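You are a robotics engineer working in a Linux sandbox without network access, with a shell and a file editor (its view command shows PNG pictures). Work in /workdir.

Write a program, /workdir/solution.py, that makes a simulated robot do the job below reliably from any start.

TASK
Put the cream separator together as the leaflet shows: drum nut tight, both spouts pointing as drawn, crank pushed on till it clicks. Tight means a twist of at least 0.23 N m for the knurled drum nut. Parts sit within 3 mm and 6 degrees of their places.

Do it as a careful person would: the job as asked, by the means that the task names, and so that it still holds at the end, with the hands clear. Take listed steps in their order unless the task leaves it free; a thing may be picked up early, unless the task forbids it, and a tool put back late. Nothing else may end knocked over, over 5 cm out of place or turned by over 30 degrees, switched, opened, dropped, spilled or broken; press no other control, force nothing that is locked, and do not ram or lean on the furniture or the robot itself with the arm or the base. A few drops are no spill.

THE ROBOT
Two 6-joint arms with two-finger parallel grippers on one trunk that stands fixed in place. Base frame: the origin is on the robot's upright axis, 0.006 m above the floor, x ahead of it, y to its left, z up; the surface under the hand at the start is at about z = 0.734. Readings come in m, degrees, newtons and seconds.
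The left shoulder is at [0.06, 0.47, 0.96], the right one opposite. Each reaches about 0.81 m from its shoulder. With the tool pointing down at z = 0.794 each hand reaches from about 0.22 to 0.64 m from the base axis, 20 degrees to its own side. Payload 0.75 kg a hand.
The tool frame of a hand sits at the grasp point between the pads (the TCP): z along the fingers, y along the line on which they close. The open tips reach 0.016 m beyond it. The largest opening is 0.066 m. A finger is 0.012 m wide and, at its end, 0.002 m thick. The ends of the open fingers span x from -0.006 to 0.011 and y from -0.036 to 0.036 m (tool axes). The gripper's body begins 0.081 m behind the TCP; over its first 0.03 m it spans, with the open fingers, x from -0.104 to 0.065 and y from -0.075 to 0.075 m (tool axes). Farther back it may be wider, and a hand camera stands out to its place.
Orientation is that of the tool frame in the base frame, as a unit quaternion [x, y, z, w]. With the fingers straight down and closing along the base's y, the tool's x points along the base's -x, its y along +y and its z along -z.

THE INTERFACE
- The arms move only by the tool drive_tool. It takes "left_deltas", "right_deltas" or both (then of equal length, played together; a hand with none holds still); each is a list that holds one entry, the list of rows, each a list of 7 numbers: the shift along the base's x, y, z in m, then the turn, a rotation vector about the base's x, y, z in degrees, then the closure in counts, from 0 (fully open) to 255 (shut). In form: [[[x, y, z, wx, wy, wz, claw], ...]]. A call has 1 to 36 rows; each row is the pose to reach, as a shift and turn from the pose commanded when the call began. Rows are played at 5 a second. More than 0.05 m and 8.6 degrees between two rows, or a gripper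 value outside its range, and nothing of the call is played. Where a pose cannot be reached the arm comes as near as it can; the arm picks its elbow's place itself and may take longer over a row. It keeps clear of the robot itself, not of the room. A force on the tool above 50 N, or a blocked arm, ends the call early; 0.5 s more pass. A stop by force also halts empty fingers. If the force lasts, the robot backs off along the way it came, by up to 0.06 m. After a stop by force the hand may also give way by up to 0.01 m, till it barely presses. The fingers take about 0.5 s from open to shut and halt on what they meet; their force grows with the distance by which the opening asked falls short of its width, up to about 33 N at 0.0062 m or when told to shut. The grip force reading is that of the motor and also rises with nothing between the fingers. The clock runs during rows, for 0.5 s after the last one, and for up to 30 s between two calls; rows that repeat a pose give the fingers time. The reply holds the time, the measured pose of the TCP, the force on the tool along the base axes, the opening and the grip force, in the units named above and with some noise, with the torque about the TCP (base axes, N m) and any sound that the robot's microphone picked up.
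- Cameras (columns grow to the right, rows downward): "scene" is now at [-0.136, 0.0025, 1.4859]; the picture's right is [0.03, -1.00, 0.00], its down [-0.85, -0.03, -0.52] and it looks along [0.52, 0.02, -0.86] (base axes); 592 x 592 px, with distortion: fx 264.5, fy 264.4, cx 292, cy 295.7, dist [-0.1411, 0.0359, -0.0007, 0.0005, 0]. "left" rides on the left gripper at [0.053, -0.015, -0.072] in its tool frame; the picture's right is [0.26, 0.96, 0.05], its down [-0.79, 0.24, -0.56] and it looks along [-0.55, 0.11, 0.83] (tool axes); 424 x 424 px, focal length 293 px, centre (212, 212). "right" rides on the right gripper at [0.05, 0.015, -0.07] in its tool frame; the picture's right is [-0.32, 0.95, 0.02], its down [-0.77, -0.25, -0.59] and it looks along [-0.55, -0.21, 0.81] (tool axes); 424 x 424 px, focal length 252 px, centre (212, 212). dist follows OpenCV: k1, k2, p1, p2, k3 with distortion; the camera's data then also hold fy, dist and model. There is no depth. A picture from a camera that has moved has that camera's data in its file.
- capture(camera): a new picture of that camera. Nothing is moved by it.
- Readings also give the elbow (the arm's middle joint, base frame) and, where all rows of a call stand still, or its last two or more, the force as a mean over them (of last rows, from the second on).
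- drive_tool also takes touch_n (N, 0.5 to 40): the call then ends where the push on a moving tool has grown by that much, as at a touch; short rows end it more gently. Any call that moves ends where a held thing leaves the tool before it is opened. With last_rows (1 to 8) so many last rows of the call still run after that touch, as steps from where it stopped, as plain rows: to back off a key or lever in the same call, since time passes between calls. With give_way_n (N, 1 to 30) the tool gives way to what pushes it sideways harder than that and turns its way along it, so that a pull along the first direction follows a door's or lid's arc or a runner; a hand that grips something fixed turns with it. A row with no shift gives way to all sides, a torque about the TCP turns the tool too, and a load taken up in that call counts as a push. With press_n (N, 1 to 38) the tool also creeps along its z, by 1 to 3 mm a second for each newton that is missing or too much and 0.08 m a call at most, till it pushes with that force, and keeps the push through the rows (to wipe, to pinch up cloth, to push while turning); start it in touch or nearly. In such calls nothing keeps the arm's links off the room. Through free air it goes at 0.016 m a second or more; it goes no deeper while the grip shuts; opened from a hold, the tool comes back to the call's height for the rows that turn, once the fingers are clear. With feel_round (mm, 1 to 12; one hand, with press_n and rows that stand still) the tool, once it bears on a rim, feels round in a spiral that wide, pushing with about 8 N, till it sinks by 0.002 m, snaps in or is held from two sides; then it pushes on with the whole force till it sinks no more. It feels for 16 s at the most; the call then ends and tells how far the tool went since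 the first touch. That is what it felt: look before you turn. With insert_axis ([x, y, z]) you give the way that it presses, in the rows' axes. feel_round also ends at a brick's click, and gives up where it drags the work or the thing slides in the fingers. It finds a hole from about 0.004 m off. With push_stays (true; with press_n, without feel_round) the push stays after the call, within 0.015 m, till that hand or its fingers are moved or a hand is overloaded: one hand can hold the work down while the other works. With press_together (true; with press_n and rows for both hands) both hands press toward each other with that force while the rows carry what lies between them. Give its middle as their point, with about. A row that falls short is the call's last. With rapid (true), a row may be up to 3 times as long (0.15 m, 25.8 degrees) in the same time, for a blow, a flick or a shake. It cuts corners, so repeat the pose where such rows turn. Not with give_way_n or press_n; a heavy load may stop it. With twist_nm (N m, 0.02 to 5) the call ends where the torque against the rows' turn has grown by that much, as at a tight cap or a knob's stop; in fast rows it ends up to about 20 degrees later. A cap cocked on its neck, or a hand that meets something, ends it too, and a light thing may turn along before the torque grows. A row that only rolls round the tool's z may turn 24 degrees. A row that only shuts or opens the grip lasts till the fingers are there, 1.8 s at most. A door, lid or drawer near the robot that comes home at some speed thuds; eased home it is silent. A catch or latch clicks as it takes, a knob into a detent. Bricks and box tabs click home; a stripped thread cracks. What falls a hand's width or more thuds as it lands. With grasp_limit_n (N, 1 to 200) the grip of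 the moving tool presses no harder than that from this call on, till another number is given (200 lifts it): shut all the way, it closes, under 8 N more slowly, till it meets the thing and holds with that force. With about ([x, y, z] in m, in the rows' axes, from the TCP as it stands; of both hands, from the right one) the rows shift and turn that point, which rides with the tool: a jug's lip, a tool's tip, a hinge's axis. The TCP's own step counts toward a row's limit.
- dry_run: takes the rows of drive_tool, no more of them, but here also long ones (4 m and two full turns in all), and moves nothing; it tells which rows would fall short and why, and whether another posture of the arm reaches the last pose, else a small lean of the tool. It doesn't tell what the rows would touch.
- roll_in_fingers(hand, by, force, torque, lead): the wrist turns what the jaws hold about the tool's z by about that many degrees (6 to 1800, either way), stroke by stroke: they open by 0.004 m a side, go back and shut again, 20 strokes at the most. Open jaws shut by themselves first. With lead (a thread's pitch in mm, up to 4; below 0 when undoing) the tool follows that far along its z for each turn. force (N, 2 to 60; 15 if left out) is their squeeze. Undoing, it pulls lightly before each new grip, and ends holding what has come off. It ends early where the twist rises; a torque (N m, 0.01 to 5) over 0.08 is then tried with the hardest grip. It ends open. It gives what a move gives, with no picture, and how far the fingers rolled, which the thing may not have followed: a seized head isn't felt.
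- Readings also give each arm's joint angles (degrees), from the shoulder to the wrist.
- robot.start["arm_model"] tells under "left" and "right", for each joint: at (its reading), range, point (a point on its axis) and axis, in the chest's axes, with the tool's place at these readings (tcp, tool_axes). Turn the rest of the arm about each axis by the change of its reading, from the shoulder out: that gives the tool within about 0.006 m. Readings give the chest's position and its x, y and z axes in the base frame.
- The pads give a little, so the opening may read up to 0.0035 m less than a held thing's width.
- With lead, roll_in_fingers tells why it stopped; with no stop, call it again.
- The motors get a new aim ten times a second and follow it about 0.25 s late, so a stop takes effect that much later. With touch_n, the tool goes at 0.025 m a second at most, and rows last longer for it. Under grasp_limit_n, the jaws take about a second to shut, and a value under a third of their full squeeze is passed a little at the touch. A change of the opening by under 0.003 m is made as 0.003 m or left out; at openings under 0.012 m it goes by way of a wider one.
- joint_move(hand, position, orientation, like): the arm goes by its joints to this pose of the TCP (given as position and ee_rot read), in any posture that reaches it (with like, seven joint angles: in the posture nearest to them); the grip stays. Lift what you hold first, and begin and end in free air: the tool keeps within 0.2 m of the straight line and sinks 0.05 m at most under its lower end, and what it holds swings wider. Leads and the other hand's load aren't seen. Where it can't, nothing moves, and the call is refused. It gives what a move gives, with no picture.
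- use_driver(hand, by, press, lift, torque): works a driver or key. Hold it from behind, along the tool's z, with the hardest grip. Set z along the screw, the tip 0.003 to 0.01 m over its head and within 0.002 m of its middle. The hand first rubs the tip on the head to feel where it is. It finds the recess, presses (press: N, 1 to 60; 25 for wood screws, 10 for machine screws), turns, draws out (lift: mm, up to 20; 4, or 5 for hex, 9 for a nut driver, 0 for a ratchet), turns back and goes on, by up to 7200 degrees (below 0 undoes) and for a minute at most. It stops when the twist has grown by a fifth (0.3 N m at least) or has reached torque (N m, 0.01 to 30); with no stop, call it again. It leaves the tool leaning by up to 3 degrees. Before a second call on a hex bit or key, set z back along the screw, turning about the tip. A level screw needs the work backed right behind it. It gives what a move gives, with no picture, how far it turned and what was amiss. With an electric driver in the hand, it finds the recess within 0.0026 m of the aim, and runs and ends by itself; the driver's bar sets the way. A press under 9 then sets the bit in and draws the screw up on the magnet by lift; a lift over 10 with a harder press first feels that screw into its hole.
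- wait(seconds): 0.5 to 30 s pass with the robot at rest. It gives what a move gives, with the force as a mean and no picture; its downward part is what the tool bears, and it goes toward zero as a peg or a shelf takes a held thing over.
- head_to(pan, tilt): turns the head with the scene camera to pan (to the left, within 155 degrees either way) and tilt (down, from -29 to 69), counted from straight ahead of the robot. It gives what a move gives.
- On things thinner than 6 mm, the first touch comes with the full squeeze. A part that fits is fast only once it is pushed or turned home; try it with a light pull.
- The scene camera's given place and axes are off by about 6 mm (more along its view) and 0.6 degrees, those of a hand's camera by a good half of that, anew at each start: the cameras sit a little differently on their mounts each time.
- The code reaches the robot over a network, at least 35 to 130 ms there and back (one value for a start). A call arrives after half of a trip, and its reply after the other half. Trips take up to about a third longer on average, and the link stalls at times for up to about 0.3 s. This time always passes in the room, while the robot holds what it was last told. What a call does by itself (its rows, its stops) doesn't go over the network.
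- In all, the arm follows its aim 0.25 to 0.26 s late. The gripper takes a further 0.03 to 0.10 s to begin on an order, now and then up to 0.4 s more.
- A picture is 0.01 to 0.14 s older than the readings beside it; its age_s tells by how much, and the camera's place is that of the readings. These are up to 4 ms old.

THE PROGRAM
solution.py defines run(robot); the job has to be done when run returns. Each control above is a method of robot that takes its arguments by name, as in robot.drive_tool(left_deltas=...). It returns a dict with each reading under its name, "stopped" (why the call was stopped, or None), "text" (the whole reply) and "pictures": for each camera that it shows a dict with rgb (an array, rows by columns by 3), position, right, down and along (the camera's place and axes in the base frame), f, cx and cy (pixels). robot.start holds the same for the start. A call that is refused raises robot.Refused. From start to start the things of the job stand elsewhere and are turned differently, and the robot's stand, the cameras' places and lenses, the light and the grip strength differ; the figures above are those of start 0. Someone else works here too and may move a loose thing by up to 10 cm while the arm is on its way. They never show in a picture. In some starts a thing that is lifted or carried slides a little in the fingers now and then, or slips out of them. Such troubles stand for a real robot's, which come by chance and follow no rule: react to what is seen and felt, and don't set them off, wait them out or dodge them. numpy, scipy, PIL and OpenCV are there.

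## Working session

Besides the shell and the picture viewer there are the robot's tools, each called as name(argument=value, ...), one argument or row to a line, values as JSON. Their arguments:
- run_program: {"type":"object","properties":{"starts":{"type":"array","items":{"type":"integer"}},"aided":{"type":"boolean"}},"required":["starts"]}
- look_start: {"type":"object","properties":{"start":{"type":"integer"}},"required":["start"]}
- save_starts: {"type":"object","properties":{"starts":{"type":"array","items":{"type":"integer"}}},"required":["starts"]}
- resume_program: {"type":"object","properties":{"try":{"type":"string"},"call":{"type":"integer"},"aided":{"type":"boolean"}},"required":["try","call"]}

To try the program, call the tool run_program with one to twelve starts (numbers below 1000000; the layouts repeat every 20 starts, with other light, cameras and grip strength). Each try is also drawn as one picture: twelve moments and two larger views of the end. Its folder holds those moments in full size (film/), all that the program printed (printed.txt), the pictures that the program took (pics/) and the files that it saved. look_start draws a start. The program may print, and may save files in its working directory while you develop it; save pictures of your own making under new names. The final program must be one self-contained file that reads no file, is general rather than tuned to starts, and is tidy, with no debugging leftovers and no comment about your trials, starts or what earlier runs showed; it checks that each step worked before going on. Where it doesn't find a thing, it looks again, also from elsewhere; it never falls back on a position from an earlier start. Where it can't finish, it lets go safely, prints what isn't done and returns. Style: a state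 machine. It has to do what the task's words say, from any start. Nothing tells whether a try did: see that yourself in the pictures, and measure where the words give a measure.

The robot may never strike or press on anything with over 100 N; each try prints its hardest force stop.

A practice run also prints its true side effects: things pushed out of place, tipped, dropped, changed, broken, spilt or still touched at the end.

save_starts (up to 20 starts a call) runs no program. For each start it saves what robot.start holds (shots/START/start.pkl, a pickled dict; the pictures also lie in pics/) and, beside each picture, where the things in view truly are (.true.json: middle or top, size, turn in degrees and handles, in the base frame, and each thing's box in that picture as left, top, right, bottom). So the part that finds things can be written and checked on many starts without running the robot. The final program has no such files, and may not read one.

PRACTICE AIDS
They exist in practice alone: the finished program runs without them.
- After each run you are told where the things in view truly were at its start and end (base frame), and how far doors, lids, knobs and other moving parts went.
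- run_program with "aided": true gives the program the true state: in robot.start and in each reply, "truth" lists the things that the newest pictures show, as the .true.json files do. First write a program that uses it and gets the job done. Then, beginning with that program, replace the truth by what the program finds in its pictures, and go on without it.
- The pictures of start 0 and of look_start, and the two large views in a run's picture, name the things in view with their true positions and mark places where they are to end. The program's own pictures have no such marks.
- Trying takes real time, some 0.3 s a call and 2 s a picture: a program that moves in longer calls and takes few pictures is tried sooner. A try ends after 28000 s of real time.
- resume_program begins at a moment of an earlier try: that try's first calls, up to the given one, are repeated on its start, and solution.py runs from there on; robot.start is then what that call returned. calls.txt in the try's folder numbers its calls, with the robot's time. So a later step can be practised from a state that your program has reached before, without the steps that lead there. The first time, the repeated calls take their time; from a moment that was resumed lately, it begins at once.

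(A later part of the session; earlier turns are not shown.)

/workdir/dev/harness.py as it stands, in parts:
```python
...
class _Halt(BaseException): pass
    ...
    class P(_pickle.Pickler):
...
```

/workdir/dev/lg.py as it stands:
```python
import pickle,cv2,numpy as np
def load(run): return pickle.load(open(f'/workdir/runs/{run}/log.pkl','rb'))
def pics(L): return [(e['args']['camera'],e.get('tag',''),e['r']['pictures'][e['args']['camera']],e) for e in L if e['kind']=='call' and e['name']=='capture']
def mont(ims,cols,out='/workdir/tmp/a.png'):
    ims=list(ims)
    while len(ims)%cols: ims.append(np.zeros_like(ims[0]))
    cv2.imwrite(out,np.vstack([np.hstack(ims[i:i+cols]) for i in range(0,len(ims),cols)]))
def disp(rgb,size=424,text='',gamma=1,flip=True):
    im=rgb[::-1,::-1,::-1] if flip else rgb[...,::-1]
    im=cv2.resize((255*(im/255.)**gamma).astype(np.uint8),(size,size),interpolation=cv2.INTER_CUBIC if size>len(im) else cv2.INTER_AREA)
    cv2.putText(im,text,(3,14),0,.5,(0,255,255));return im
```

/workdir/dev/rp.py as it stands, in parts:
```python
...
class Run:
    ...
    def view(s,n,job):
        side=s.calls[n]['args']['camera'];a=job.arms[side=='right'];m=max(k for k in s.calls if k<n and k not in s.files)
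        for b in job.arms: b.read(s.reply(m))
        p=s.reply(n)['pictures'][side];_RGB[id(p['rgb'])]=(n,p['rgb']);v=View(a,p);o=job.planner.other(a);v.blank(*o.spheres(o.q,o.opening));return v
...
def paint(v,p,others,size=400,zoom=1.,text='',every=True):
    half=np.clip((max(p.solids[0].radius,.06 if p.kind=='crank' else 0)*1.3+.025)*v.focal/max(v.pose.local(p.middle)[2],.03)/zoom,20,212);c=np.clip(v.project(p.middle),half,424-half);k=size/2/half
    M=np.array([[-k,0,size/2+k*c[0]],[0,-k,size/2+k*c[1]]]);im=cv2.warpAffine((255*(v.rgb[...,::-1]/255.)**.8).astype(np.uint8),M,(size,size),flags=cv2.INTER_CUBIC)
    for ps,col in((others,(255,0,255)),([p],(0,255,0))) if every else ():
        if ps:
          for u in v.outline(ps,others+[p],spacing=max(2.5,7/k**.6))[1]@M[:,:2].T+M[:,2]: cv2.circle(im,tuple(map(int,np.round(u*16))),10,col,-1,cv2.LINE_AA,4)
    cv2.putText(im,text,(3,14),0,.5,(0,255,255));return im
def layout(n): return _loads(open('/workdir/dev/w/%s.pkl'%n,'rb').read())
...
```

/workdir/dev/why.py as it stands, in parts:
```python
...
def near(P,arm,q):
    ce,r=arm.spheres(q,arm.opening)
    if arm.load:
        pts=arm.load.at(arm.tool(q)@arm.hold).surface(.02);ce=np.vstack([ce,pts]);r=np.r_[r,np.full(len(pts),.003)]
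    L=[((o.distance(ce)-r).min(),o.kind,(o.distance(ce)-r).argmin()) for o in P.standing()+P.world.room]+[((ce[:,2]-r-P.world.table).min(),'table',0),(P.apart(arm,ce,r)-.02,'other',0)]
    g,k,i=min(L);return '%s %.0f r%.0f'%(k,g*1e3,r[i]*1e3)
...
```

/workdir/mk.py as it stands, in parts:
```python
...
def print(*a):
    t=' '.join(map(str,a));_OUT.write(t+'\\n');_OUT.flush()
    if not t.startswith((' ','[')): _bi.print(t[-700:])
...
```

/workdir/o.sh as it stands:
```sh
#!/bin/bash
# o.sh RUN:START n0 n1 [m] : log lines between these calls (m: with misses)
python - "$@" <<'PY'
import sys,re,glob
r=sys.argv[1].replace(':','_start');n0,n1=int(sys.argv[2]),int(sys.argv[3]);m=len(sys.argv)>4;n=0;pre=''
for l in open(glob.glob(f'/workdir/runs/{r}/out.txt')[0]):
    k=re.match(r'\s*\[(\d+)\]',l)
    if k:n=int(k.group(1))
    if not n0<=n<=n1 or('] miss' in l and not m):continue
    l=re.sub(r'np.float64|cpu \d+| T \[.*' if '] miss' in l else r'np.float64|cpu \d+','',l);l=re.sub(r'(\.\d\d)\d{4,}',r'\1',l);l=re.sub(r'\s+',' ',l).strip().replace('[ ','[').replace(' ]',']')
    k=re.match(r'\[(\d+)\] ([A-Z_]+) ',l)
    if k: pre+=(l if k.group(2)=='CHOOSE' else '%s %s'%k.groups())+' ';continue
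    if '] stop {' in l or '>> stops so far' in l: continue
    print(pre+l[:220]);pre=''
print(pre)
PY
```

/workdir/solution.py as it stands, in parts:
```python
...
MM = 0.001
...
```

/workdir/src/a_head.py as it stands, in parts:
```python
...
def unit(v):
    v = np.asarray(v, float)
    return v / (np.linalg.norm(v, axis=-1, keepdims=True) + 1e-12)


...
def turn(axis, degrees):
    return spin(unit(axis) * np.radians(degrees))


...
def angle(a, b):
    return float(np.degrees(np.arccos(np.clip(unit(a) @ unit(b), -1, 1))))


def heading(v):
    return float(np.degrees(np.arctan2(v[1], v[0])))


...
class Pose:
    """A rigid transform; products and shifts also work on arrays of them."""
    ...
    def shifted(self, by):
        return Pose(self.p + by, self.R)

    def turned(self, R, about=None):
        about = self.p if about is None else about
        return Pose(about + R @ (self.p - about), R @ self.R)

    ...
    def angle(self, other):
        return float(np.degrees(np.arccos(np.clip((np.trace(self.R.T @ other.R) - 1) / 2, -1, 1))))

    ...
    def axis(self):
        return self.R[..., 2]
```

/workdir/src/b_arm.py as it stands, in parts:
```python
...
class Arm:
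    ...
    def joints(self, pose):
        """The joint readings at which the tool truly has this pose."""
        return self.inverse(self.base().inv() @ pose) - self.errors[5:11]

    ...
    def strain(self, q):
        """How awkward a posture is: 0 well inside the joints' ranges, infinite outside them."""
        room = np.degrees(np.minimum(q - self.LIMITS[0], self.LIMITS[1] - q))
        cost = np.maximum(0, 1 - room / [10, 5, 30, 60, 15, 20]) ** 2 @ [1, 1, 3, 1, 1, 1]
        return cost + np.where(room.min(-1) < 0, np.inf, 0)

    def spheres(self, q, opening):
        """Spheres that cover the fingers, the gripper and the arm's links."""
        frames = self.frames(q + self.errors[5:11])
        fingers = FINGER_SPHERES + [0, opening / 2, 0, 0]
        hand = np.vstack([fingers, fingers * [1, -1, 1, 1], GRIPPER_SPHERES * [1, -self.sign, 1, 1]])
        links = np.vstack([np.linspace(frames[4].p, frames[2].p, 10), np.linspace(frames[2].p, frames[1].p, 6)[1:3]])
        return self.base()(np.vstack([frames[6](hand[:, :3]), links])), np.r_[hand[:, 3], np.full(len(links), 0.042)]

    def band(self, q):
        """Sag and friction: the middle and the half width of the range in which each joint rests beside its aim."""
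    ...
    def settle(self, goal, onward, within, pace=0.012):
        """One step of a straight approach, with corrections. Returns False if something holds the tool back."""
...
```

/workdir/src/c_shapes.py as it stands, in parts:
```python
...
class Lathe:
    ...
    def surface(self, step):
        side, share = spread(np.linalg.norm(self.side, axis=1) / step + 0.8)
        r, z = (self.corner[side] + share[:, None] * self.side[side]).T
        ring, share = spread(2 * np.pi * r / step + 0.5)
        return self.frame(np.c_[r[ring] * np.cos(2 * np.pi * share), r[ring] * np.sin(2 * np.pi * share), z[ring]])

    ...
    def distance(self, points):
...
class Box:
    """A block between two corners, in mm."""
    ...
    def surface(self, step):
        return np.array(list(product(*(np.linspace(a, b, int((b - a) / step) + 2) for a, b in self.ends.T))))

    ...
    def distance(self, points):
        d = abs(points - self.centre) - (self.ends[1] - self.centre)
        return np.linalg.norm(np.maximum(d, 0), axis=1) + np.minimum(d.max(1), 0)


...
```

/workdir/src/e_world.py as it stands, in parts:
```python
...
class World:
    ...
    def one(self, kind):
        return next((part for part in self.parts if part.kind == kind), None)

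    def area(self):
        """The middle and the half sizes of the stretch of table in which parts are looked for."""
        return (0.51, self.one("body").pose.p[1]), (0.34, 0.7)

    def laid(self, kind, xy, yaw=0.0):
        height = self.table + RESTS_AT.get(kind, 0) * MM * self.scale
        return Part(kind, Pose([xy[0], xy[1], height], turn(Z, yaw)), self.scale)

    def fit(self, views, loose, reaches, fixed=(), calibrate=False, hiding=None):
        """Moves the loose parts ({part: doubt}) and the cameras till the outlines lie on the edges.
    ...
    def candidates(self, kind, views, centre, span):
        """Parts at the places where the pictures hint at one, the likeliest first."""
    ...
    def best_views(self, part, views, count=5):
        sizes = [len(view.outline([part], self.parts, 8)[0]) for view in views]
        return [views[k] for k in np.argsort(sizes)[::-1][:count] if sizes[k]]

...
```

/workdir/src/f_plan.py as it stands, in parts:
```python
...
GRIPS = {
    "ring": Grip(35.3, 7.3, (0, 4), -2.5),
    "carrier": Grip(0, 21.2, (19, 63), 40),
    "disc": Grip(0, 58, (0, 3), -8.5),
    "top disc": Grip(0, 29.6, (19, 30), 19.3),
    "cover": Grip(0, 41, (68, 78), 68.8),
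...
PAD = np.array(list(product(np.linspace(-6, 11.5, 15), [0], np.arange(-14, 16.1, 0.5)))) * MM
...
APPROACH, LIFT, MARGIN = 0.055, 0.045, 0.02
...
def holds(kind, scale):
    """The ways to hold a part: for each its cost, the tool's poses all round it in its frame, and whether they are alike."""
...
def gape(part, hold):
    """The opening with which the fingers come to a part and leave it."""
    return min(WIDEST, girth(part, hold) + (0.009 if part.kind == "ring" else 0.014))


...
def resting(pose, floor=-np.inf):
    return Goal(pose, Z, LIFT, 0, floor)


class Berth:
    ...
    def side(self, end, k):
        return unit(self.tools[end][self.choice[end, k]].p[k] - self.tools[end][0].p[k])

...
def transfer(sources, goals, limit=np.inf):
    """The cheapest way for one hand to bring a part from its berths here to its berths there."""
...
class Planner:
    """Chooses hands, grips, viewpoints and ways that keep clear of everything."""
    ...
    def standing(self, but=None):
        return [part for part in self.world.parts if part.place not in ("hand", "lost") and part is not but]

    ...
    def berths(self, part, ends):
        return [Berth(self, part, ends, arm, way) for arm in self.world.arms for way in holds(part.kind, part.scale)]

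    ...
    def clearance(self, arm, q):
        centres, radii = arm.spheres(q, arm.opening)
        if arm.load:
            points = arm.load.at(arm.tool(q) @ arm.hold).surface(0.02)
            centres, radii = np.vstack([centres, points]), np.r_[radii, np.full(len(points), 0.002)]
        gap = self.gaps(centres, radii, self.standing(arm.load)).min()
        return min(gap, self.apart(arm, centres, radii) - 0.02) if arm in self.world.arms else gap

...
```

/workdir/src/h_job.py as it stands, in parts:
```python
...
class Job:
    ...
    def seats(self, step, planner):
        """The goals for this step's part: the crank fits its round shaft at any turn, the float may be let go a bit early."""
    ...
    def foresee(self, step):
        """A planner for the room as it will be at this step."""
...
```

View /workdir/tmp/a.png

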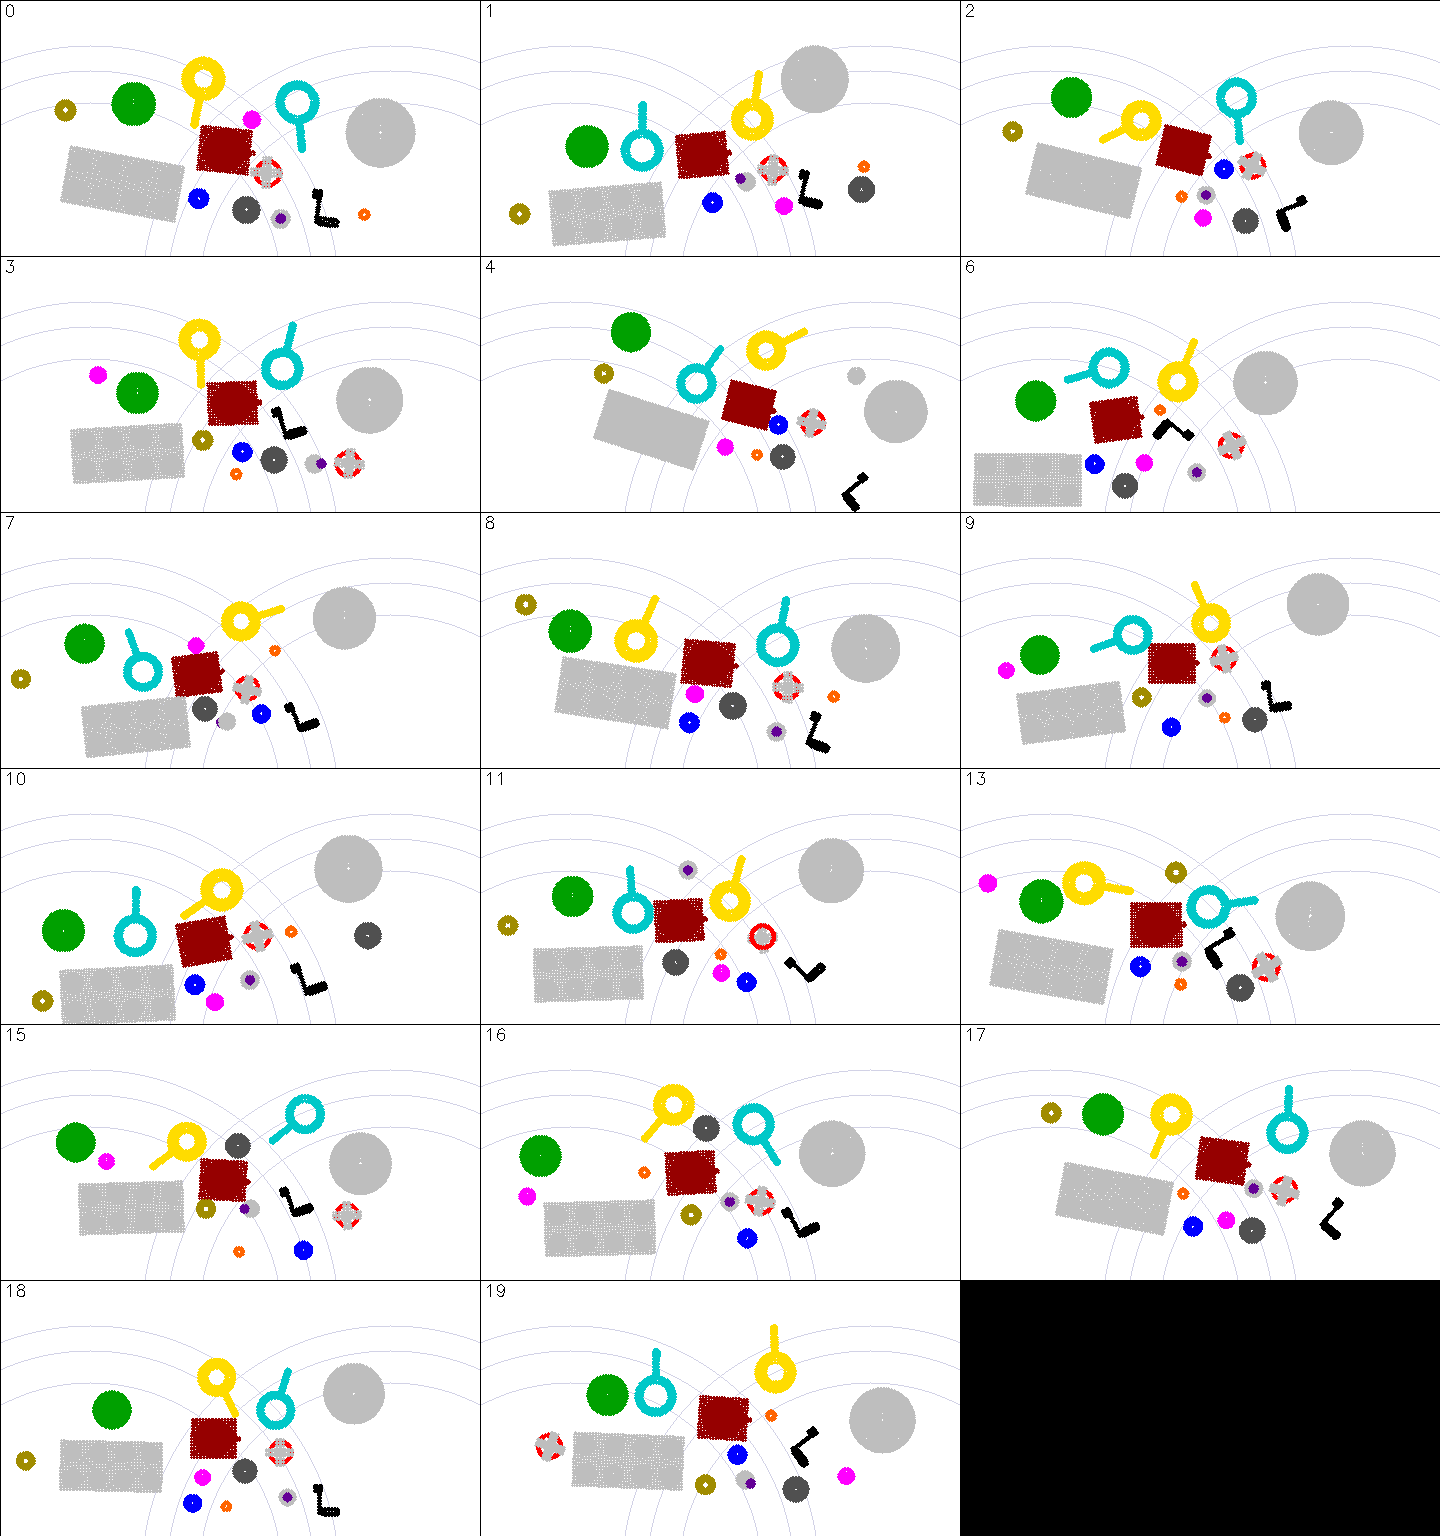

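```bash
cd /workdir/dev && cat > t29.py <<'E'
from rp import *
box=Box((-22,-75,-110),(22,75,-80)).surface(.008)
for name,kind in ((13,'top disc'),(16,'cover')):
    j=layout(name);w=j.world;P=j.planner;part=w.one(kind);near=[o for o in P.standing(part) if np.linalg.norm(o.pose.p-part.pose.p)<.35]
    for roll in(0,10,20,30,-10,-20,-30):
      L=[]
      for arm in w.arms:
        for cost,hold,alike in holds(kind,w.scale):
            T=part.pose@hold@Pose(R=turn(Z,roll));Q=arm.joints(T)
            for k,q in enumerate(Q):
                if arm.strain(q)==np.inf: continue
                ce,r=arm.spheres(q,gape(part,hold[k]));m=abs(r-.021)>1e-6;ce=np.vstack([ce[m],T[k](box)]);r=np.r_[r[m],0*box[:,0]];worst=(1,'')
                for o in near:
                    g=o.distance(ce)-r;worst=min(worst,(g.min(),'%s/r%.0f z%.0f'%(o.kind,r[g.argmin()]*1e3,(ce[g.argmin(),2]-w.table)*1e3)))
                L.append((round(worst[0]*1e3),worst[1],arm.side,round(angle(hold[0].axis,-Z)*np.sign(-hold[0].R[2,0]+1e-6)),round(heading(hold[k].axis@part.pose.R.T)),np.degrees(q).round(),round(float(arm.strain(q)),1)))
      for l in sorted(L,key=lambda l:-l[0])[:2]: print(roll,l)
E
timeout 400 python t29.py
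```

```text
0 (0, 'body/r0 z107', 'left', 42, -50, array([-29., -13.,  32., -28.,  34.,  36.]), 0.8)
0 (-3, 'body/r0 z102', 'left', 55, -65, array([-24., -11.,  34., -65.,  37.,  82.]), 1.2)
10 (-4, 'body/r-0 z109', 'left', 55, -65, array([-24., -11.,  34., -65.,  37.,  92.]), 1.2)
10 (-5, 'body/r0 z98', 'left', 42, -50, array([-29., -13.,  32., -28.,  34.,  46.]), 0.8)
20 (-4, 'body/r-0 z87', 'left', 61, -65, array([-23., -11.,  38., -80.,  36., 117.]), 1.0)
20 (-4, 'body/r-0 z73', 'left', 68, -60, array([ -24.,  -12.,   45., -104.,   34.,  137.]), 0.5)
30 (0, 'body/r-0 z75', 'left', 61, -65, array([-23., -11.,  38., -80.,  36., 127.]), 1.0)
30 (-3, 'body/r-0 z87', 'left', 55, -65, array([-24., -11.,  34., -65.,  37., 112.]), 1.2)
-10 (1, 'body/r0 z116', 'left', 42, -55, array([-28., -12.,  29., -32.,  38.,  34.]), 1.5)
-10 (0, 'body/r40 z151', 'left', 42, -50, array([-29., -13.,  32., -28.,  34.,  26.]), 0.8)
-20 (7, 'body/r40 z151', 'left', 42, -55, array([-28., -12.,  29., -32.,  38.,  24.]), 1.5)
-20 (0, 'body/r40 z151', 'left', 42, -50, array([-29., -13.,  32., -28.,  34.,  16.]), 0.8)
-30 (7, 'body/r40 z151', 'left', 42, -55, array([-28., -12.,  29., -32.,  38.,  14.]), 1.5)
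-30 (6, 'body/r0 z126', 'left', 49, -60, array([-26., -12.,  34., -51.,  34.,  35.]), 0.8)
0 (-3, 'body/r-0 z131', 'left', -45, -55, array([ -29.,  -12.,   23.,  -32.,   39., -139.]), 2.1)
0 (-4, 'body/r0 z129', 'left', 49, -60, array([-28., -11.,  22., -42.,  39.,  52.]), 2.5)
10 (-7, 'body/r-0 z127', 'left', -45, -50, array([ -30.,  -14.,   27.,  -27.,   35., -137.]), 1.2)
10 (-9, 'body/r0 z124', 'left', 49, -60, array([-28., -11.,  22., -42.,  39.,  62.]), 2.5)
20 (-5, 'body/r0 z128', 'left', 42, -45, array([-32., -11.,  19., -17.,  40.,  39.]), 3.0)
20 (-10, 'body/r17 z110', 'left', 42, -40, array([-33., -12.,  21., -11.,  39.,  30.]), 2.4)
30 (-9, 'body/r17 z111', 'left', 42, -35, array([-34., -13.,  21.,  -5.,  38.,  31.]), 2.2)
30 (-10, 'body/r0 z121', 'left', 42, -40, array([-33., -12.,  21., -11.,  39.,  40.]), 2.4)
-10 (-3, 'body/r0 z130', 'left', 55, -65, array([-26., -11.,  25., -57.,  39.,  59.]), 2.2)
-10 (-4, 'body/r17 z102', 'left', 49, -60, array([-28., -11.,  22., -42.,  39.,  42.]), 2.5)
-20 (-1, 'body/r16 z106', 'left', 61, -65, array([-25., -12.,  31., -72.,  35.,  64.]), 1.1)
-20 (-2, 'body/r17 z96', 'left', 55, -65, array([-26., -11.,  25., -57.,  39.,  49.]), 2.2)
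-30 (-3, 'body/r17 z79', 'left', 68, -65, array([-25., -12.,  35., -89.,  35.,  71.]), 0.8)
-30 (-5, 'body/r31 z80', 'left', -60, -65, array([ -25.,  -12.,   32.,  -71.,   35., -126.]), 1.0)
```

```bash
cd /workdir/dev && cat > t31.py <<'E'
from rp import *
for name,kind in ((13,'top disc'),(16,'cover')):
    j=layout(name);w=j.world;P=j.planner;part=w.one(kind);b=w.one('body');p0=part.pose;print(name,kind,(p0.p-b.pose.p)*1e3)
    for dx in range(40,-81,-20):
      row=''
      for dy in range(100,-101,-20):
        part.pose=p0.shifted(np.array([dx,dy,0])*MM);best=-99;who=' '
        if b.distance(part.surface()).min()<0: row+='    #';continue
        for arm in w.arms:
          for cost,hold,alike in holds(kind,w.scale):
            Q=arm.joints(part.pose@hold)
            for q in Q[arm.strain(Q)<np.inf]:
                ce,r=arm.spheres(q,gape(part,hold[0]));g=(b.distance(ce)-r).min()*1e3
                if g>best: best,who=g,arm.side[0]
        row+='%4d%s'%(best,who) if best>-99 else '    .'
      print('%4d'%dx,row)
E
timeout 400 python t31.py
```

```text
13 top disc [163.  -62.1  -0. ]
  40   38l  38l  31l  23l  12l    .    .    .    .    .    .
  20   38l  37l  24l  14l  10l   9l -14l    .    .    .    .
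   0   38l  35l  19l   6l   1l  -3l   0l -17l    .    .  38r
 -20   38l  31l  17l   1l -10l  -9l  -4l -10l -16l  38r  38r
 -40   33l  27l  13l   0l -15l -20l -15l  -8l  38r  38r  38r
 -60   16l  15l  11l  -4l -18l -23l -19l  21r  36r  38r  38r
 -80     #    #    #    #    #    #    #  18r  35r  38r  38r
16 cover [139.7 -48.4  -0. ]
  40   38l  34l  21l   2l  -3l -16l    .    .    .    .  38r
  20   38l  38l  16l   4l  -3l  -5l -11l    .  38r  38r  38r
   0   38l  36l  21l   5l  -3l -11l -15l  27r  38r  38r  38r
 -20   38l  26l  12l   3l  -5l  -9l  13r  38r  38r  38r  38r
 -40   28l    #    #    #    #    #    #  36r  38r  38r  38r
 -60     #    #    #    #    #    #    #    #  38r  38r  38r
 -80     #    #    #    #    #    #    #    #  23r  38r  38r
```

```bash
cd /workdir/dev && cat > t29.py <<'E'
from rp import *
box=Box((-21,-75,-110),(21,75,-81)).surface(.01)
rng=np.random.default_rng(0)
for name,kind in ((13,'top disc'),(16,'cover')):
    j=layout(name);w=j.world;P=j.planner;part=w.one(kind);b=w.one('body');arm=w.arms[0];grip=GRIPS[kind];size=MM*w.scale
    def f(x,lim):
        lean,hd,roll,off,back=x
        tool=Pose(R=turn(Y,180-lean));tool=tool.shifted(Z*(grip.tips*size-tool(PAD)[:,2].min()));pts=tool(PAD)
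        be=pts[(pts[:,2]>grip.band[0]*size)&(pts[:,2]<grip.band[1]*size)].mean(0)
        tool=tool.turned(turn(tool.axis,roll),be).shifted([-be[0]-back*MM*np.sign(lean),off*MM,0]);T=Pose(part.pose.p,turn(Z,hd+180*(lean<0)))@tool;q=arm.joints(T)
        d=np.degrees(q);pen=5*(max(0,d[1]-lim[0])+max(0,lim[1]-d[2]))
        ce,r=arm.spheres(q,.055);m=abs(r-.021)>1e-6;ce=np.vstack([ce[m],T(box)]);r=np.r_[r[m],0*box[:,0]];g=b.distance(ce)-r
        return g.min()*1e3-pen,r[g.argmin()]*1e3,d.round()
    for lim,R,O,B in(((-10,16),0,0,0),((-9,12),0,0,0),((-10,16),0,0,4),((-10,16),0,8,0),((-10,16),12,0,0),((-10,16),12,8,4),((-9,12),12,8,4)):
      res=[]
      for lo,hi in((30,72),(-70,-30)):
        lo,hi=np.array([lo,-80,-R,-O,0.]),np.array([hi,-40,R,O,B]);X_=rng.uniform(lo,hi,(150,5));x=max(X_,key=lambda x:f(x,lim)[0]);v=f(x,lim)
        for i in range(500):
            y=np.clip(x+rng.normal(size=5)*[3,3,3,2,1]*rng.uniform(.1,1),lo,hi);u=f(y,lim)
            if u[0]>v[0]: x,v=y,u
        res.append((round(v[0],1),v[1],x.round()))
      print(name,lim,R,O,B,res)
E
timeout 500 python t29.py | sed 's/np.float64//g;s/array//g'
```

```text
13 (-10, 16) 0 0 0 [((6.7), (40.0), ([ 37., -48.,   0.,   0.,   0.])), ((0.9), (31.0), ([-36., -50.,   0.,   0.,   0.]))]
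13 (-9, 12) 0 0 0 [((8.5), (40.0), ([ 36., -47.,   0.,   0.,   0.])), ((1.2), (31.0), ([-35., -50.,   0.,   0.,   0.]))]
13 (-10, 16) 0 0 4 [((7.4), (40.0), ([ 35., -46.,   0.,   0.,   3.])), ((-1.8), (0.0), ([-54., -67.,   0.,   0.,   0.]))]
13 (-10, 16) 0 8 0 [((7.4), (40.0), ([ 37., -47.,   0.,   3.,   0.])), ((2.9), (0.0), ([-56., -64.,   0.,  -8.,   0.]))]
13 (-10, 16) 12 0 0 [((9.3), (40.0), ([ 39., -52., -12.,   0.,   0.])), ((0.8), (-0.0), ([-35., -45.,  10.,   0.,   0.]))]
13 (-10, 16) 12 8 4 [((12.2), (40.0), ([ 39., -51., -12.,   8.,   1.])), ((3.1), (-0.0), ([-58., -65.,  -8.,  -8.,   4.]))]
13 (-9, 12) 12 8 4 [((14.0), (0.0), ([ 37., -51., -12.,   8.,   2.])), ((5.4), (-0.0), ([-38., -55., -12.,  -8.,   2.]))]
16 (-10, 16) 0 0 0 [((-5.4), (0.0), ([ 58., -67.,   0.,   0.,   0.])), ((-1.2), (10.714285714285715), ([-43., -55.,   0.,   0.,   0.]))]
16 (-9, 12) 0 0 0 [((0.9), (10.714285714285715), ([ 46., -59.,   0.,   0.,   0.])), ((-0.8), (10.714285714285715), ([-43., -56.,   0.,   0.,   0.]))]
16 (-10, 16) 0 0 4 [((0.3), (10.714285714285715), ([ 47., -59.,   0.,   0.,   0.])), ((-1.3), (10.714285714285715), ([-44., -57.,   0.,   0.,   0.]))]
16 (-10, 16) 0 8 0 [((1.8), (16.0), ([ 47., -58.,   0.,   3.,   0.])), ((2.2), (-0.0), ([-44., -54.,   0.,  -8.,   0.]))]
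16 (-10, 16) 12 0 0 [((2.0), (17.0), ([ 51., -62.,  -9.,   0.,   0.])), ((1.0), (10.714285714285715), ([-49., -63., -12.,   0.,   0.]))]
16 (-10, 16) 12 8 4 [((5.5), (0.0), ([ 52., -61., -12.,   8.,   0.])), ((5.3), (-0.0), ([-49., -61., -11.,  -8.,   1.]))]
16 (-9, 12) 12 8 4 [((6.9), (0.0), ([ 51., -63., -12.,   7.,   4.])), ((5.1), (10.714285714285715), ([-46., -59.,  -7.,  -8.,   1.]))]
```

```bash
cd /workdir/dev && python - <<'E'
from rp import *
R=Run('027:4');j=layout(4);w=j.world;s=w.one('stand');print(s.pose.p)
vs=[R.view(n,j) for n in sorted(R.files)[1:27]]
m=w.laid('chamber',s.pose.p);m.pose.p[2]+=.03
ims=[paint(v,m,[],330,.9,'',False) for v in w.best_views(m,vs,4)]
cv2.imwrite('/workdir/tmp/a.png',np.hstack(ims))
E
grep -i "find plug\|find stand" /workdir/runs/027_start4/out.txt | cut -c1-200
```

```text
[ 0.6 -0.4  0.7]
   find stand 60 41 30 [0.606, -0.424]
```

View /workdir/tmp/a.png

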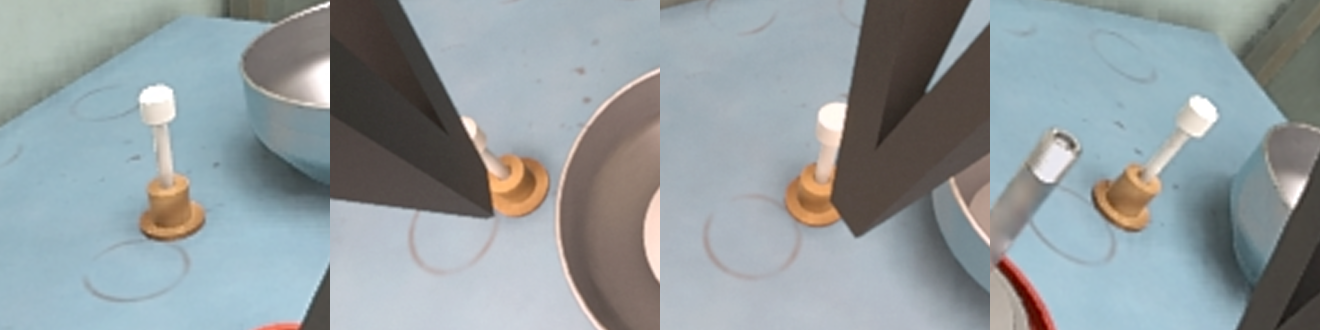

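```bash
cd /workdir/dev && python - <<'E'
from rp import *
R=Run('027:4');j=layout(4);w=j.world;s=w.one('stand')
vs=[R.view(n,j) for n in sorted(R.files)[1:27]]
w.fit(vs,{},(6,4,3),w.parts)
for i,p in enumerate(w.candidates('plug',vs,*w.area())[:25]):
    print(i,(p.pose.p*1e3).round(),'%.2f'%w.settle(p,vs),(p.pose.p*1e3).round())
E
```

```text
0 [610. 131. 751.] 0.08 [609. 133. 751.]
1 [466. 375. 751.] 0.15 [464. 373. 751.]
2 [822.  63. 751.] 0.11 [823.  61. 751.]
3 [838.  55. 751.] 0.04 [837.  56. 751.]
4 [ 450. -641.  751.] 0.13 [ 449. -640.  751.]
5 [502. 379. 751.] 0.11 [501. 379. 751.]
6 [ 550. -461.  751.] 0.07 [ 551. -464.  751.]
7 [510. 363. 751.] 0.13 [510. 363. 751.]
8 [342. 527. 751.] 0.07 [337. 525. 751.]
9 [ 186. -273.  751.] 0.14 [ 188. -272.  751.]
10 [ 570. -133.  751.] 0.10 [ 570. -129.  751.]
11 [438. 383. 751.] 0.13 [438. 382. 751.]
12 [414. 403. 751.] 0.03 [415. 404. 751.]
13 [ 210. -165.  751.] 0.15 [ 210. -165.  751.]
14 [ 182. -297.  751.] 0.15 [ 181. -296.  751.]
15 [558.  19. 751.] 0.09 [558.  19. 751.]
16 [ 606. -425.  751.] 0.49 [ 606. -425.  751.]
17 [846. 451. 751.] -0.01 [849. 451. 751.]
18 [ 582. -753.  751.] 0.01 [ 583. -754.  751.]
19 [ 586. -101.  751.] 0.01 [582. -98. 751.]
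20 [ 322. -449.  751.] 0.08 [ 321. -449.  751.]
21 [714. 355. 751.] 0.06 [719. 351. 751.]
22 [678. 247. 751.] 0.05 [679. 246. 751.]
23 [ 194. -385.  751.] 0.08 [ 198. -388.  751.]
24 [ 602. -757.  751.] 0.03 [ 606. -758.  751.]
```

```bash
cd /workdir && grep -n "CHOOSE 18" runs/028_start115/out.txt | head -3; n=$(grep "CHOOSE 18" runs/028_start115/out.txt | head -1 | sed 's/\[\([0-9]*\)\].*/\1/'); ./o.sh 028:115 $n 9999 m | cut -c1-200 | head -70; cat tv.py
```

```text
652:[807] CHOOSE 18 plug  cpu 91
675:[831] CHOOSE 18 plug  cpu 157
681:[842] CHOOSE 18 plug  cpu 158
[807] CHOOSE 18 plug plan 2.25 right lean -30 q [45. -39. 65. 32. 50. 108.] [58. -34. 55. -27. 83. -55.]
807 APPROACH track plug [810] merit 66 66 66 66 65 moved [1. 0.2 0.8] [-0. -0. 0.] on body
810 GRASP [812] miss [0.3 -0. 0.9] 0.5deg open 37.0 F [-16. 1.1 2.1]
[813] miss [0.4 1. -0.2] 0.4deg open 37.0 F [-17.2 2.3 1.7]
[814] miss [1.6 0.6 0.8] 0.4deg open 37.0 F [-12.1 1.5 3.2]
[815] miss [-0.2 0.7 -0.] 0.2deg open 37.0 F [-9.8 1.2 4.]
816 LIFT 817 CARRY 819 ALIGN track plug [820] merit 60 57 60 58 59 58 moved [1.5 -2.7 0.3] [-1.2 -1.1 2.9] on body [-81.4 -185. 49.7]
820 LOWER [821] miss [-3.4 -0.1 -2.1] 0.6deg open 21.1 F [4.7 1.8 3.6]
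[822] miss [-1.9 0.6 -0.9] 0.6deg open 21.1 F [-8.2 -1.5 3.5]
[823] miss [-0.8 0.1 -2.6] 0.4deg open 21.1 F [-13.6 -2.8 2.7]
[824] miss [1.5 -0.2 -0.2] 0.4deg open 21.1 F [-0.8 0.3 3.7]
[825] miss [0.4 0.6 0.7] 0.2deg open 21.1 F [1.1 -0.2 1.7]
[826] miss [0.9 0.4 1.2] 0.1deg open 21.1 F [3.2 1.1 4.7]
[827] miss [0.2 0.6 -0.3] 0.1deg open 21.1 F [4.1 1.3 4.2]
[828] miss [0.5 0.6 1.1] 0.2deg open 21.1 F [2. 1.1 5.2]
828 RELEASE [831] CHOOSE 18 plug plan 1.60 left lean -60 q [-69. -26. 58. 83. 34. 76.] [-52. -62. 68. 46. 37. 125.]
831 APPROACH track plug [836] merit 10 -3 10 10 10 10 moved [-2.4 7.7 -3.3] [-0. 0. -0.] on body
836 SEARCH find plug 11 10 10 [0.412, -0.19]
[842] CHOOSE 18 plug 842 SEARCH find plug 25 22 17 [0.237, 0.308]
find crank 71 27 25 [0.454, -0.126]
find stand 79 32 24 [0.405, -0.033]
find plug 25 22 17 [0.237, 0.308]
[872] CHOOSE 18 plug 872 SEARCH find plug 14 11 11 [0.405, -0.165]
[878] CHOOSE 18 plug 878 SEARCH wall 2232 calls 878

#!/usr/bin/env python
"""tv.py cols size [-z zoom] [-b] run n n ... run n ... : draws the tracks that ended at these calls"""
import sys;sys.path.insert(0,'/workdir/dev')
from rp import *
ims=[];A=sys.argv[3:];zoom=1;every=True
while A:
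    a=A.pop(0)
    if a=='-z': zoom=float(A.pop(0))
    elif a=='-b': every=not every
    elif ':' in a: R=Run(a)
    elif a[0]=='p': ims.append(disp(R.rgb(int(a[1:])),int(sys.argv[2]),a,.8,R.calls[int(a[1:])]['args']['camera']!='scene'))
    else:
        e=[e for e in R.of('track') if e['n']<=int(a)][-1];ims+=[tile(R,e,v,int(sys.argv[2]),zoom,every) for v in e['views']]
mont(ims,int(sys.argv[1]))
```

```bash
cd /workdir && ./tv.py 4 330 028:115 p820 p836 p838 p840 p842 p874 p876 p878
```

```text
(no output)
```

View /workdir/tmp/a.png

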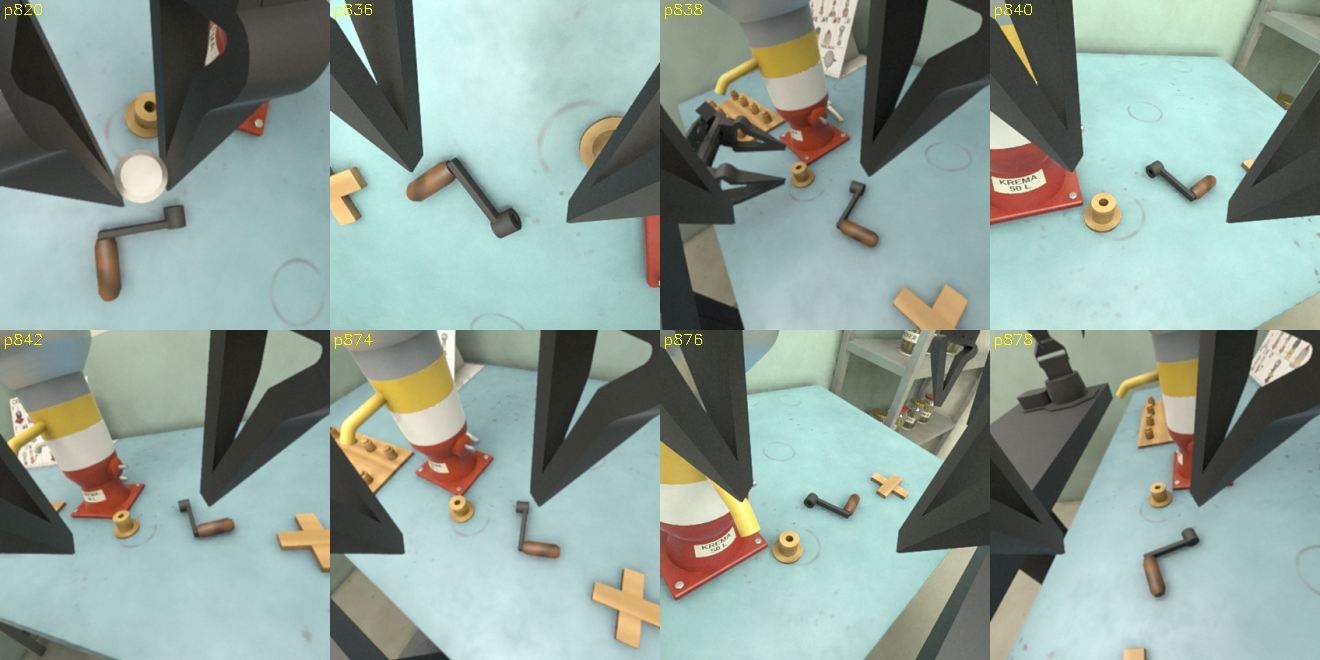

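```bash
cd /workdir/dev && cp -r ../src ../old/src29 && cat > t32.py <<'E'
from why import *
j=layout(13);step=19;P=j.foresee(step);p=P.world.one('crank')
a,b=P.berths(p,[resting(p.pose)]),P.berths(p,j.seats(step,P))
n=0
def climb(self, arm, q, wanted=2 * MARGIN):
        global n
        path, room = [q], self.clearance(arm, q)
        while room < wanted:
            tool = arm.tool(path[-1])
            steps = [(way[2], arm.joints(tool.turned(turn(Z, yaw)).shifted(way * 0.015)))
                     for yaw, way in product((0, -6, 6), unit(list(product((0, -1, 1), (0, -1, 1), (1, 0.1)))))]
            steps = [(self.clearance(arm, step), 3 * up - arm.strain(step), step) for up, step in steps if arm.strain(step) < np.inf]
            gained, _, step = max(steps, key=lambda option: min(option[0], MARGIN) + MM * option[1], default=(-1, 0, q))
            if gained < min(room - MM, 0.004) or len(path) > 20:
                print(arm.side,bool(arm.load),[((arm.tool(q).p*1e3).round().tolist(),near(self,arm,q)) for q in path[::4]],np.degrees(path[-1]).round(),arm.tool(q).axis);n+=1
                if n>5: sys.exit()
                return None
            path, room = path + [step], gained
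        return path
Planner.climb=climb
transfer(a,b)
E
timeout 200 python t32.py
```

```text
right False [([417.0, 41.0, 856.0], 'cream spout 22 r21'), ([417.0, 41.0, 916.0], 'milk spout 24 r1'), ([417.0, 41.0, 976.0], 'cream spout 24 r1'), ([417.0, 41.0, 1036.0], 'tank 22 r1'), ([417.0, 9.0, 1083.0], 'tank 21 r1'), ([417.0, 9.0, 1143.0], 'tank 25 r1')] [ 56. -67.  68. -22.  29.  31.] [ 0.9  0.  -0.5]
right False [([426.0, 41.0, 855.0], 'body 18 r1'), ([426.0, 31.0, 911.0], 'milk spout 25 r1'), ([426.0, 31.0, 971.0], 'cream spout 25 r1'), ([426.0, 31.0, 1031.0], 'tank 21 r10'), ([426.0, -1.0, 1078.0], 'tank 20 r1'), ([426.0, -1.0, 1138.0], 'tank 23 r1')] [ 56. -66.  65. -26.  36.  37.] [ 0.9  0.  -0.5]
right False [([422.0, 41.0, 850.0], 'body 18 r1'), ([422.0, 30.0, 906.0], 'milk spout 25 r1'), ([422.0, 30.0, 966.0], 'cream spout 25 r1'), ([422.0, 30.0, 1026.0], 'tank 23 r10'), ([422.0, -1.0, 1072.0], 'tank 20 r1'), ([422.0, -1.0, 1132.0], 'tank 22 r1')] [  56.  -66.   67.  -28.   35. -141.] [ 0.9  0.  -0.5]
right False [([423.0, 41.0, 857.0], 'cream spout 14 r21'), ([423.0, 31.0, 913.0], 'milk spout 24 r1'), ([423.0, 31.0, 973.0], 'cream spout 24 r1'), ([423.0, 31.0, 1033.0], 'tank 20 r8'), ([392.0, 31.0, 1080.0], 'tank 20 r1'), ([392.0, 31.0, 1140.0], 'tank 24 r1')] [  61.  -61.   54.  -23.   49. -144.] [ 0.8  0.  -0.6]
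right False [([413.0, 41.0, 863.0], 'cream spout 16 r21'), ([413.0, 30.0, 919.0], 'milk spout 33 r1'), ([413.0, 30.0, 979.0], 'cream spout 33 r1'), ([413.0, 30.0, 1039.0], 'tank 21 r8'), ([413.0, -1.0, 1085.0], 'tank 23 r1'), ([413.0, -1.0, 1145.0], 'tank 26 r1')] [ 63. -61.  57. -45.  55.  62.] [ 0.9  0.  -0.5]
right False [([419.0, 41.0, 864.0], 'cream spout 12 r21'), ([419.0, 30.0, 920.0], 'milk spout 29 r1'), ([419.0, 30.0, 980.0], 'cream spout 29 r1'), ([419.0, 30.0, 1040.0], 'tank 19 r8'), ([419.0, -1.0, 1086.0], 'tank 22 r1'), ([419.0, -1.0, 1146.0], 'tank 25 r1')] [ 61. -61.  56. -35.  52.  50.] [ 0.8  0.  -0.5]
```

```bash
cd /workdir && for s in 107 110 100; do n=$(grep -B30 "engage: out" runs/028_start$s/out.txt | grep ENGAGE | head -1 | sed 's/\[\([0-9]*\)\].*/\1/'); echo "== $s"; grep "plan" <(./o.sh 028:$s $((n-30)) $n) | tail -1; ./o.sh 028:$s $n $((n+9)) m | cut -c1-260; done; for s in 117 119; do n=$(grep TIGHTEN runs/028_start$s/out.txt | head -1 | sed 's/\[\([0-9]*\)\].*/\1/');  echo "== $s"; ./o.sh 028:$s $((n-10)) $((n+200)) | grep -B4 -A2 "^tighten" | cut -c1-200; done
```

```text
== 107
[488] CHOOSE 12 nut plan 4.14 right lean 55 q [52. -17. 54. -68. 56. 116.] [55. -29. 37. 4. 27. -2.]
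[512] miss [0.1 0.6 0.1] 0.4deg open 27.9 F [15.3 -1.2 -2.5]
512 ENGAGE [513] miss [0.4 -1.2 -2.7] 0.2deg open 27.9 F [-3.7 0.9 6.4]
[514] miss [0. -0.9 0.6] 0.2deg open 27.9 F [6.7 0.8 -1.1]
[515] miss [0.1 -0.8 3.5] 0.3deg open 27.9 F [23.9 -0.4 0.4]
[517] pull {'at': (7.24), 'rose': (0.16)}
engage: out of reach
517 RECOVER 518 LIFT lift: the nut doesn't come free
519 RECOVER 520 LIFT 521 CARRY 
== 110
[470] CHOOSE 12 nut plan 1.66 right lean 45 q [21. -34. 85. 74. 43. -122.] [55. -35. 38. 8. 41. -4.]
[492] miss [0.7 -0.4 0.2] 0.4deg open 30.7 F [31.5 -1. -2.8]
492 ENGAGE [493] miss [0.3 -0.2 0.3] 0.4deg open 30.7 F [-17.1 1. -7.3]
[494] miss [0.9 -0.2 3.] 0.6deg open 30.7 F [-9.8 0.1 3.2]
[495] miss [1.1 -0.1 6.] 0.9deg open 30.7 F [15.5 -3. 14.6]
[497] pull {'at': (11.70), 'rose': (0.60)}
engage: out of reach
497 RECOVER 498 LIFT lift: the nut doesn't come free
499 RECOVER 500 LIFT lift: the nut doesn't come free
501 RECOVER 
== 100
[475] CHOOSE 12 nut plan 2.09 right lean 45 q [-7. -45. 113. 39. 62. -160.] [48. -36. 39. 5. 44. -9.]
[499] miss [0. 0.3 -3.8] 1.3deg open 31.3 F [-18.9 -0.1 -4.6]
499 ENGAGE [500] miss [-0.1 0.2 -2.2] 0.4deg open 31.3 F [30.9 -0.6 3.6]
[501] miss [-0.1 0.3 0.8] 0.4deg open 31.3 F [27.2 -1.9 3.9]
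[502] miss [-0.1 0.3 3.8] 0.2deg open 31.3 F [26.3 -1.1 3.7]
[504] pull {'at': (8.86), 'rose': (0.02)}
engage: out of reach
504 RECOVER 505 LIFT lift: the nut doesn't come free
506 RECOVER 507 LIFT 508 CARRY 
== 117
[672] stroke {'degrees': 20, 'stopped': False, 'left': (0.0), 'T': 0.21}
[677] stroke {'degrees': 100, 'stopped': True, 'left': (0.0), 'T': -0.33}
[682] stroke {'degrees': 20, 'stopped': False, 'left': (0.0), 'T': -0.15}
[687] stroke {'degrees': 100, 'stopped': False, 'left': (0.0), 'T': 0.0}
tighten: stopped in row 17 (right hand): the held thing left the tool; the commanded pose is now the measured one
692 RECOVER 695 TIGHTEN [706] stroke {'degrees': 90, 'stopped': True, 'left': (0.0), 'T': -0.45}
tighten: the fingers have missed the nut
712 RECOVER 715 TIGHTEN 
== 119
[667] stroke {'degrees': 70, 'stopped': False, 'left': (1.45), 'T': 0.23}
[672] stroke {'degrees': 70, 'stopped': False, 'left': (1.16), 'T': 0.24}
[677] stroke {'degrees': 70, 'stopped': False, 'left': (0.87), 'T': 0.24}
[682] stroke {'degrees': 70, 'stopped': True, 'left': (0.58), 'T': -0.34}
tighten: the fingers have missed the nut
688 RECOVER 691 TIGHTEN [701] stroke {'degrees': 70, 'stopped': True, 'left': (0.58), 'T': -0.19}
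[707] stroke {'degrees': 20, 'stopped': True, 'left': (0.58), 'T': -0.45}
```

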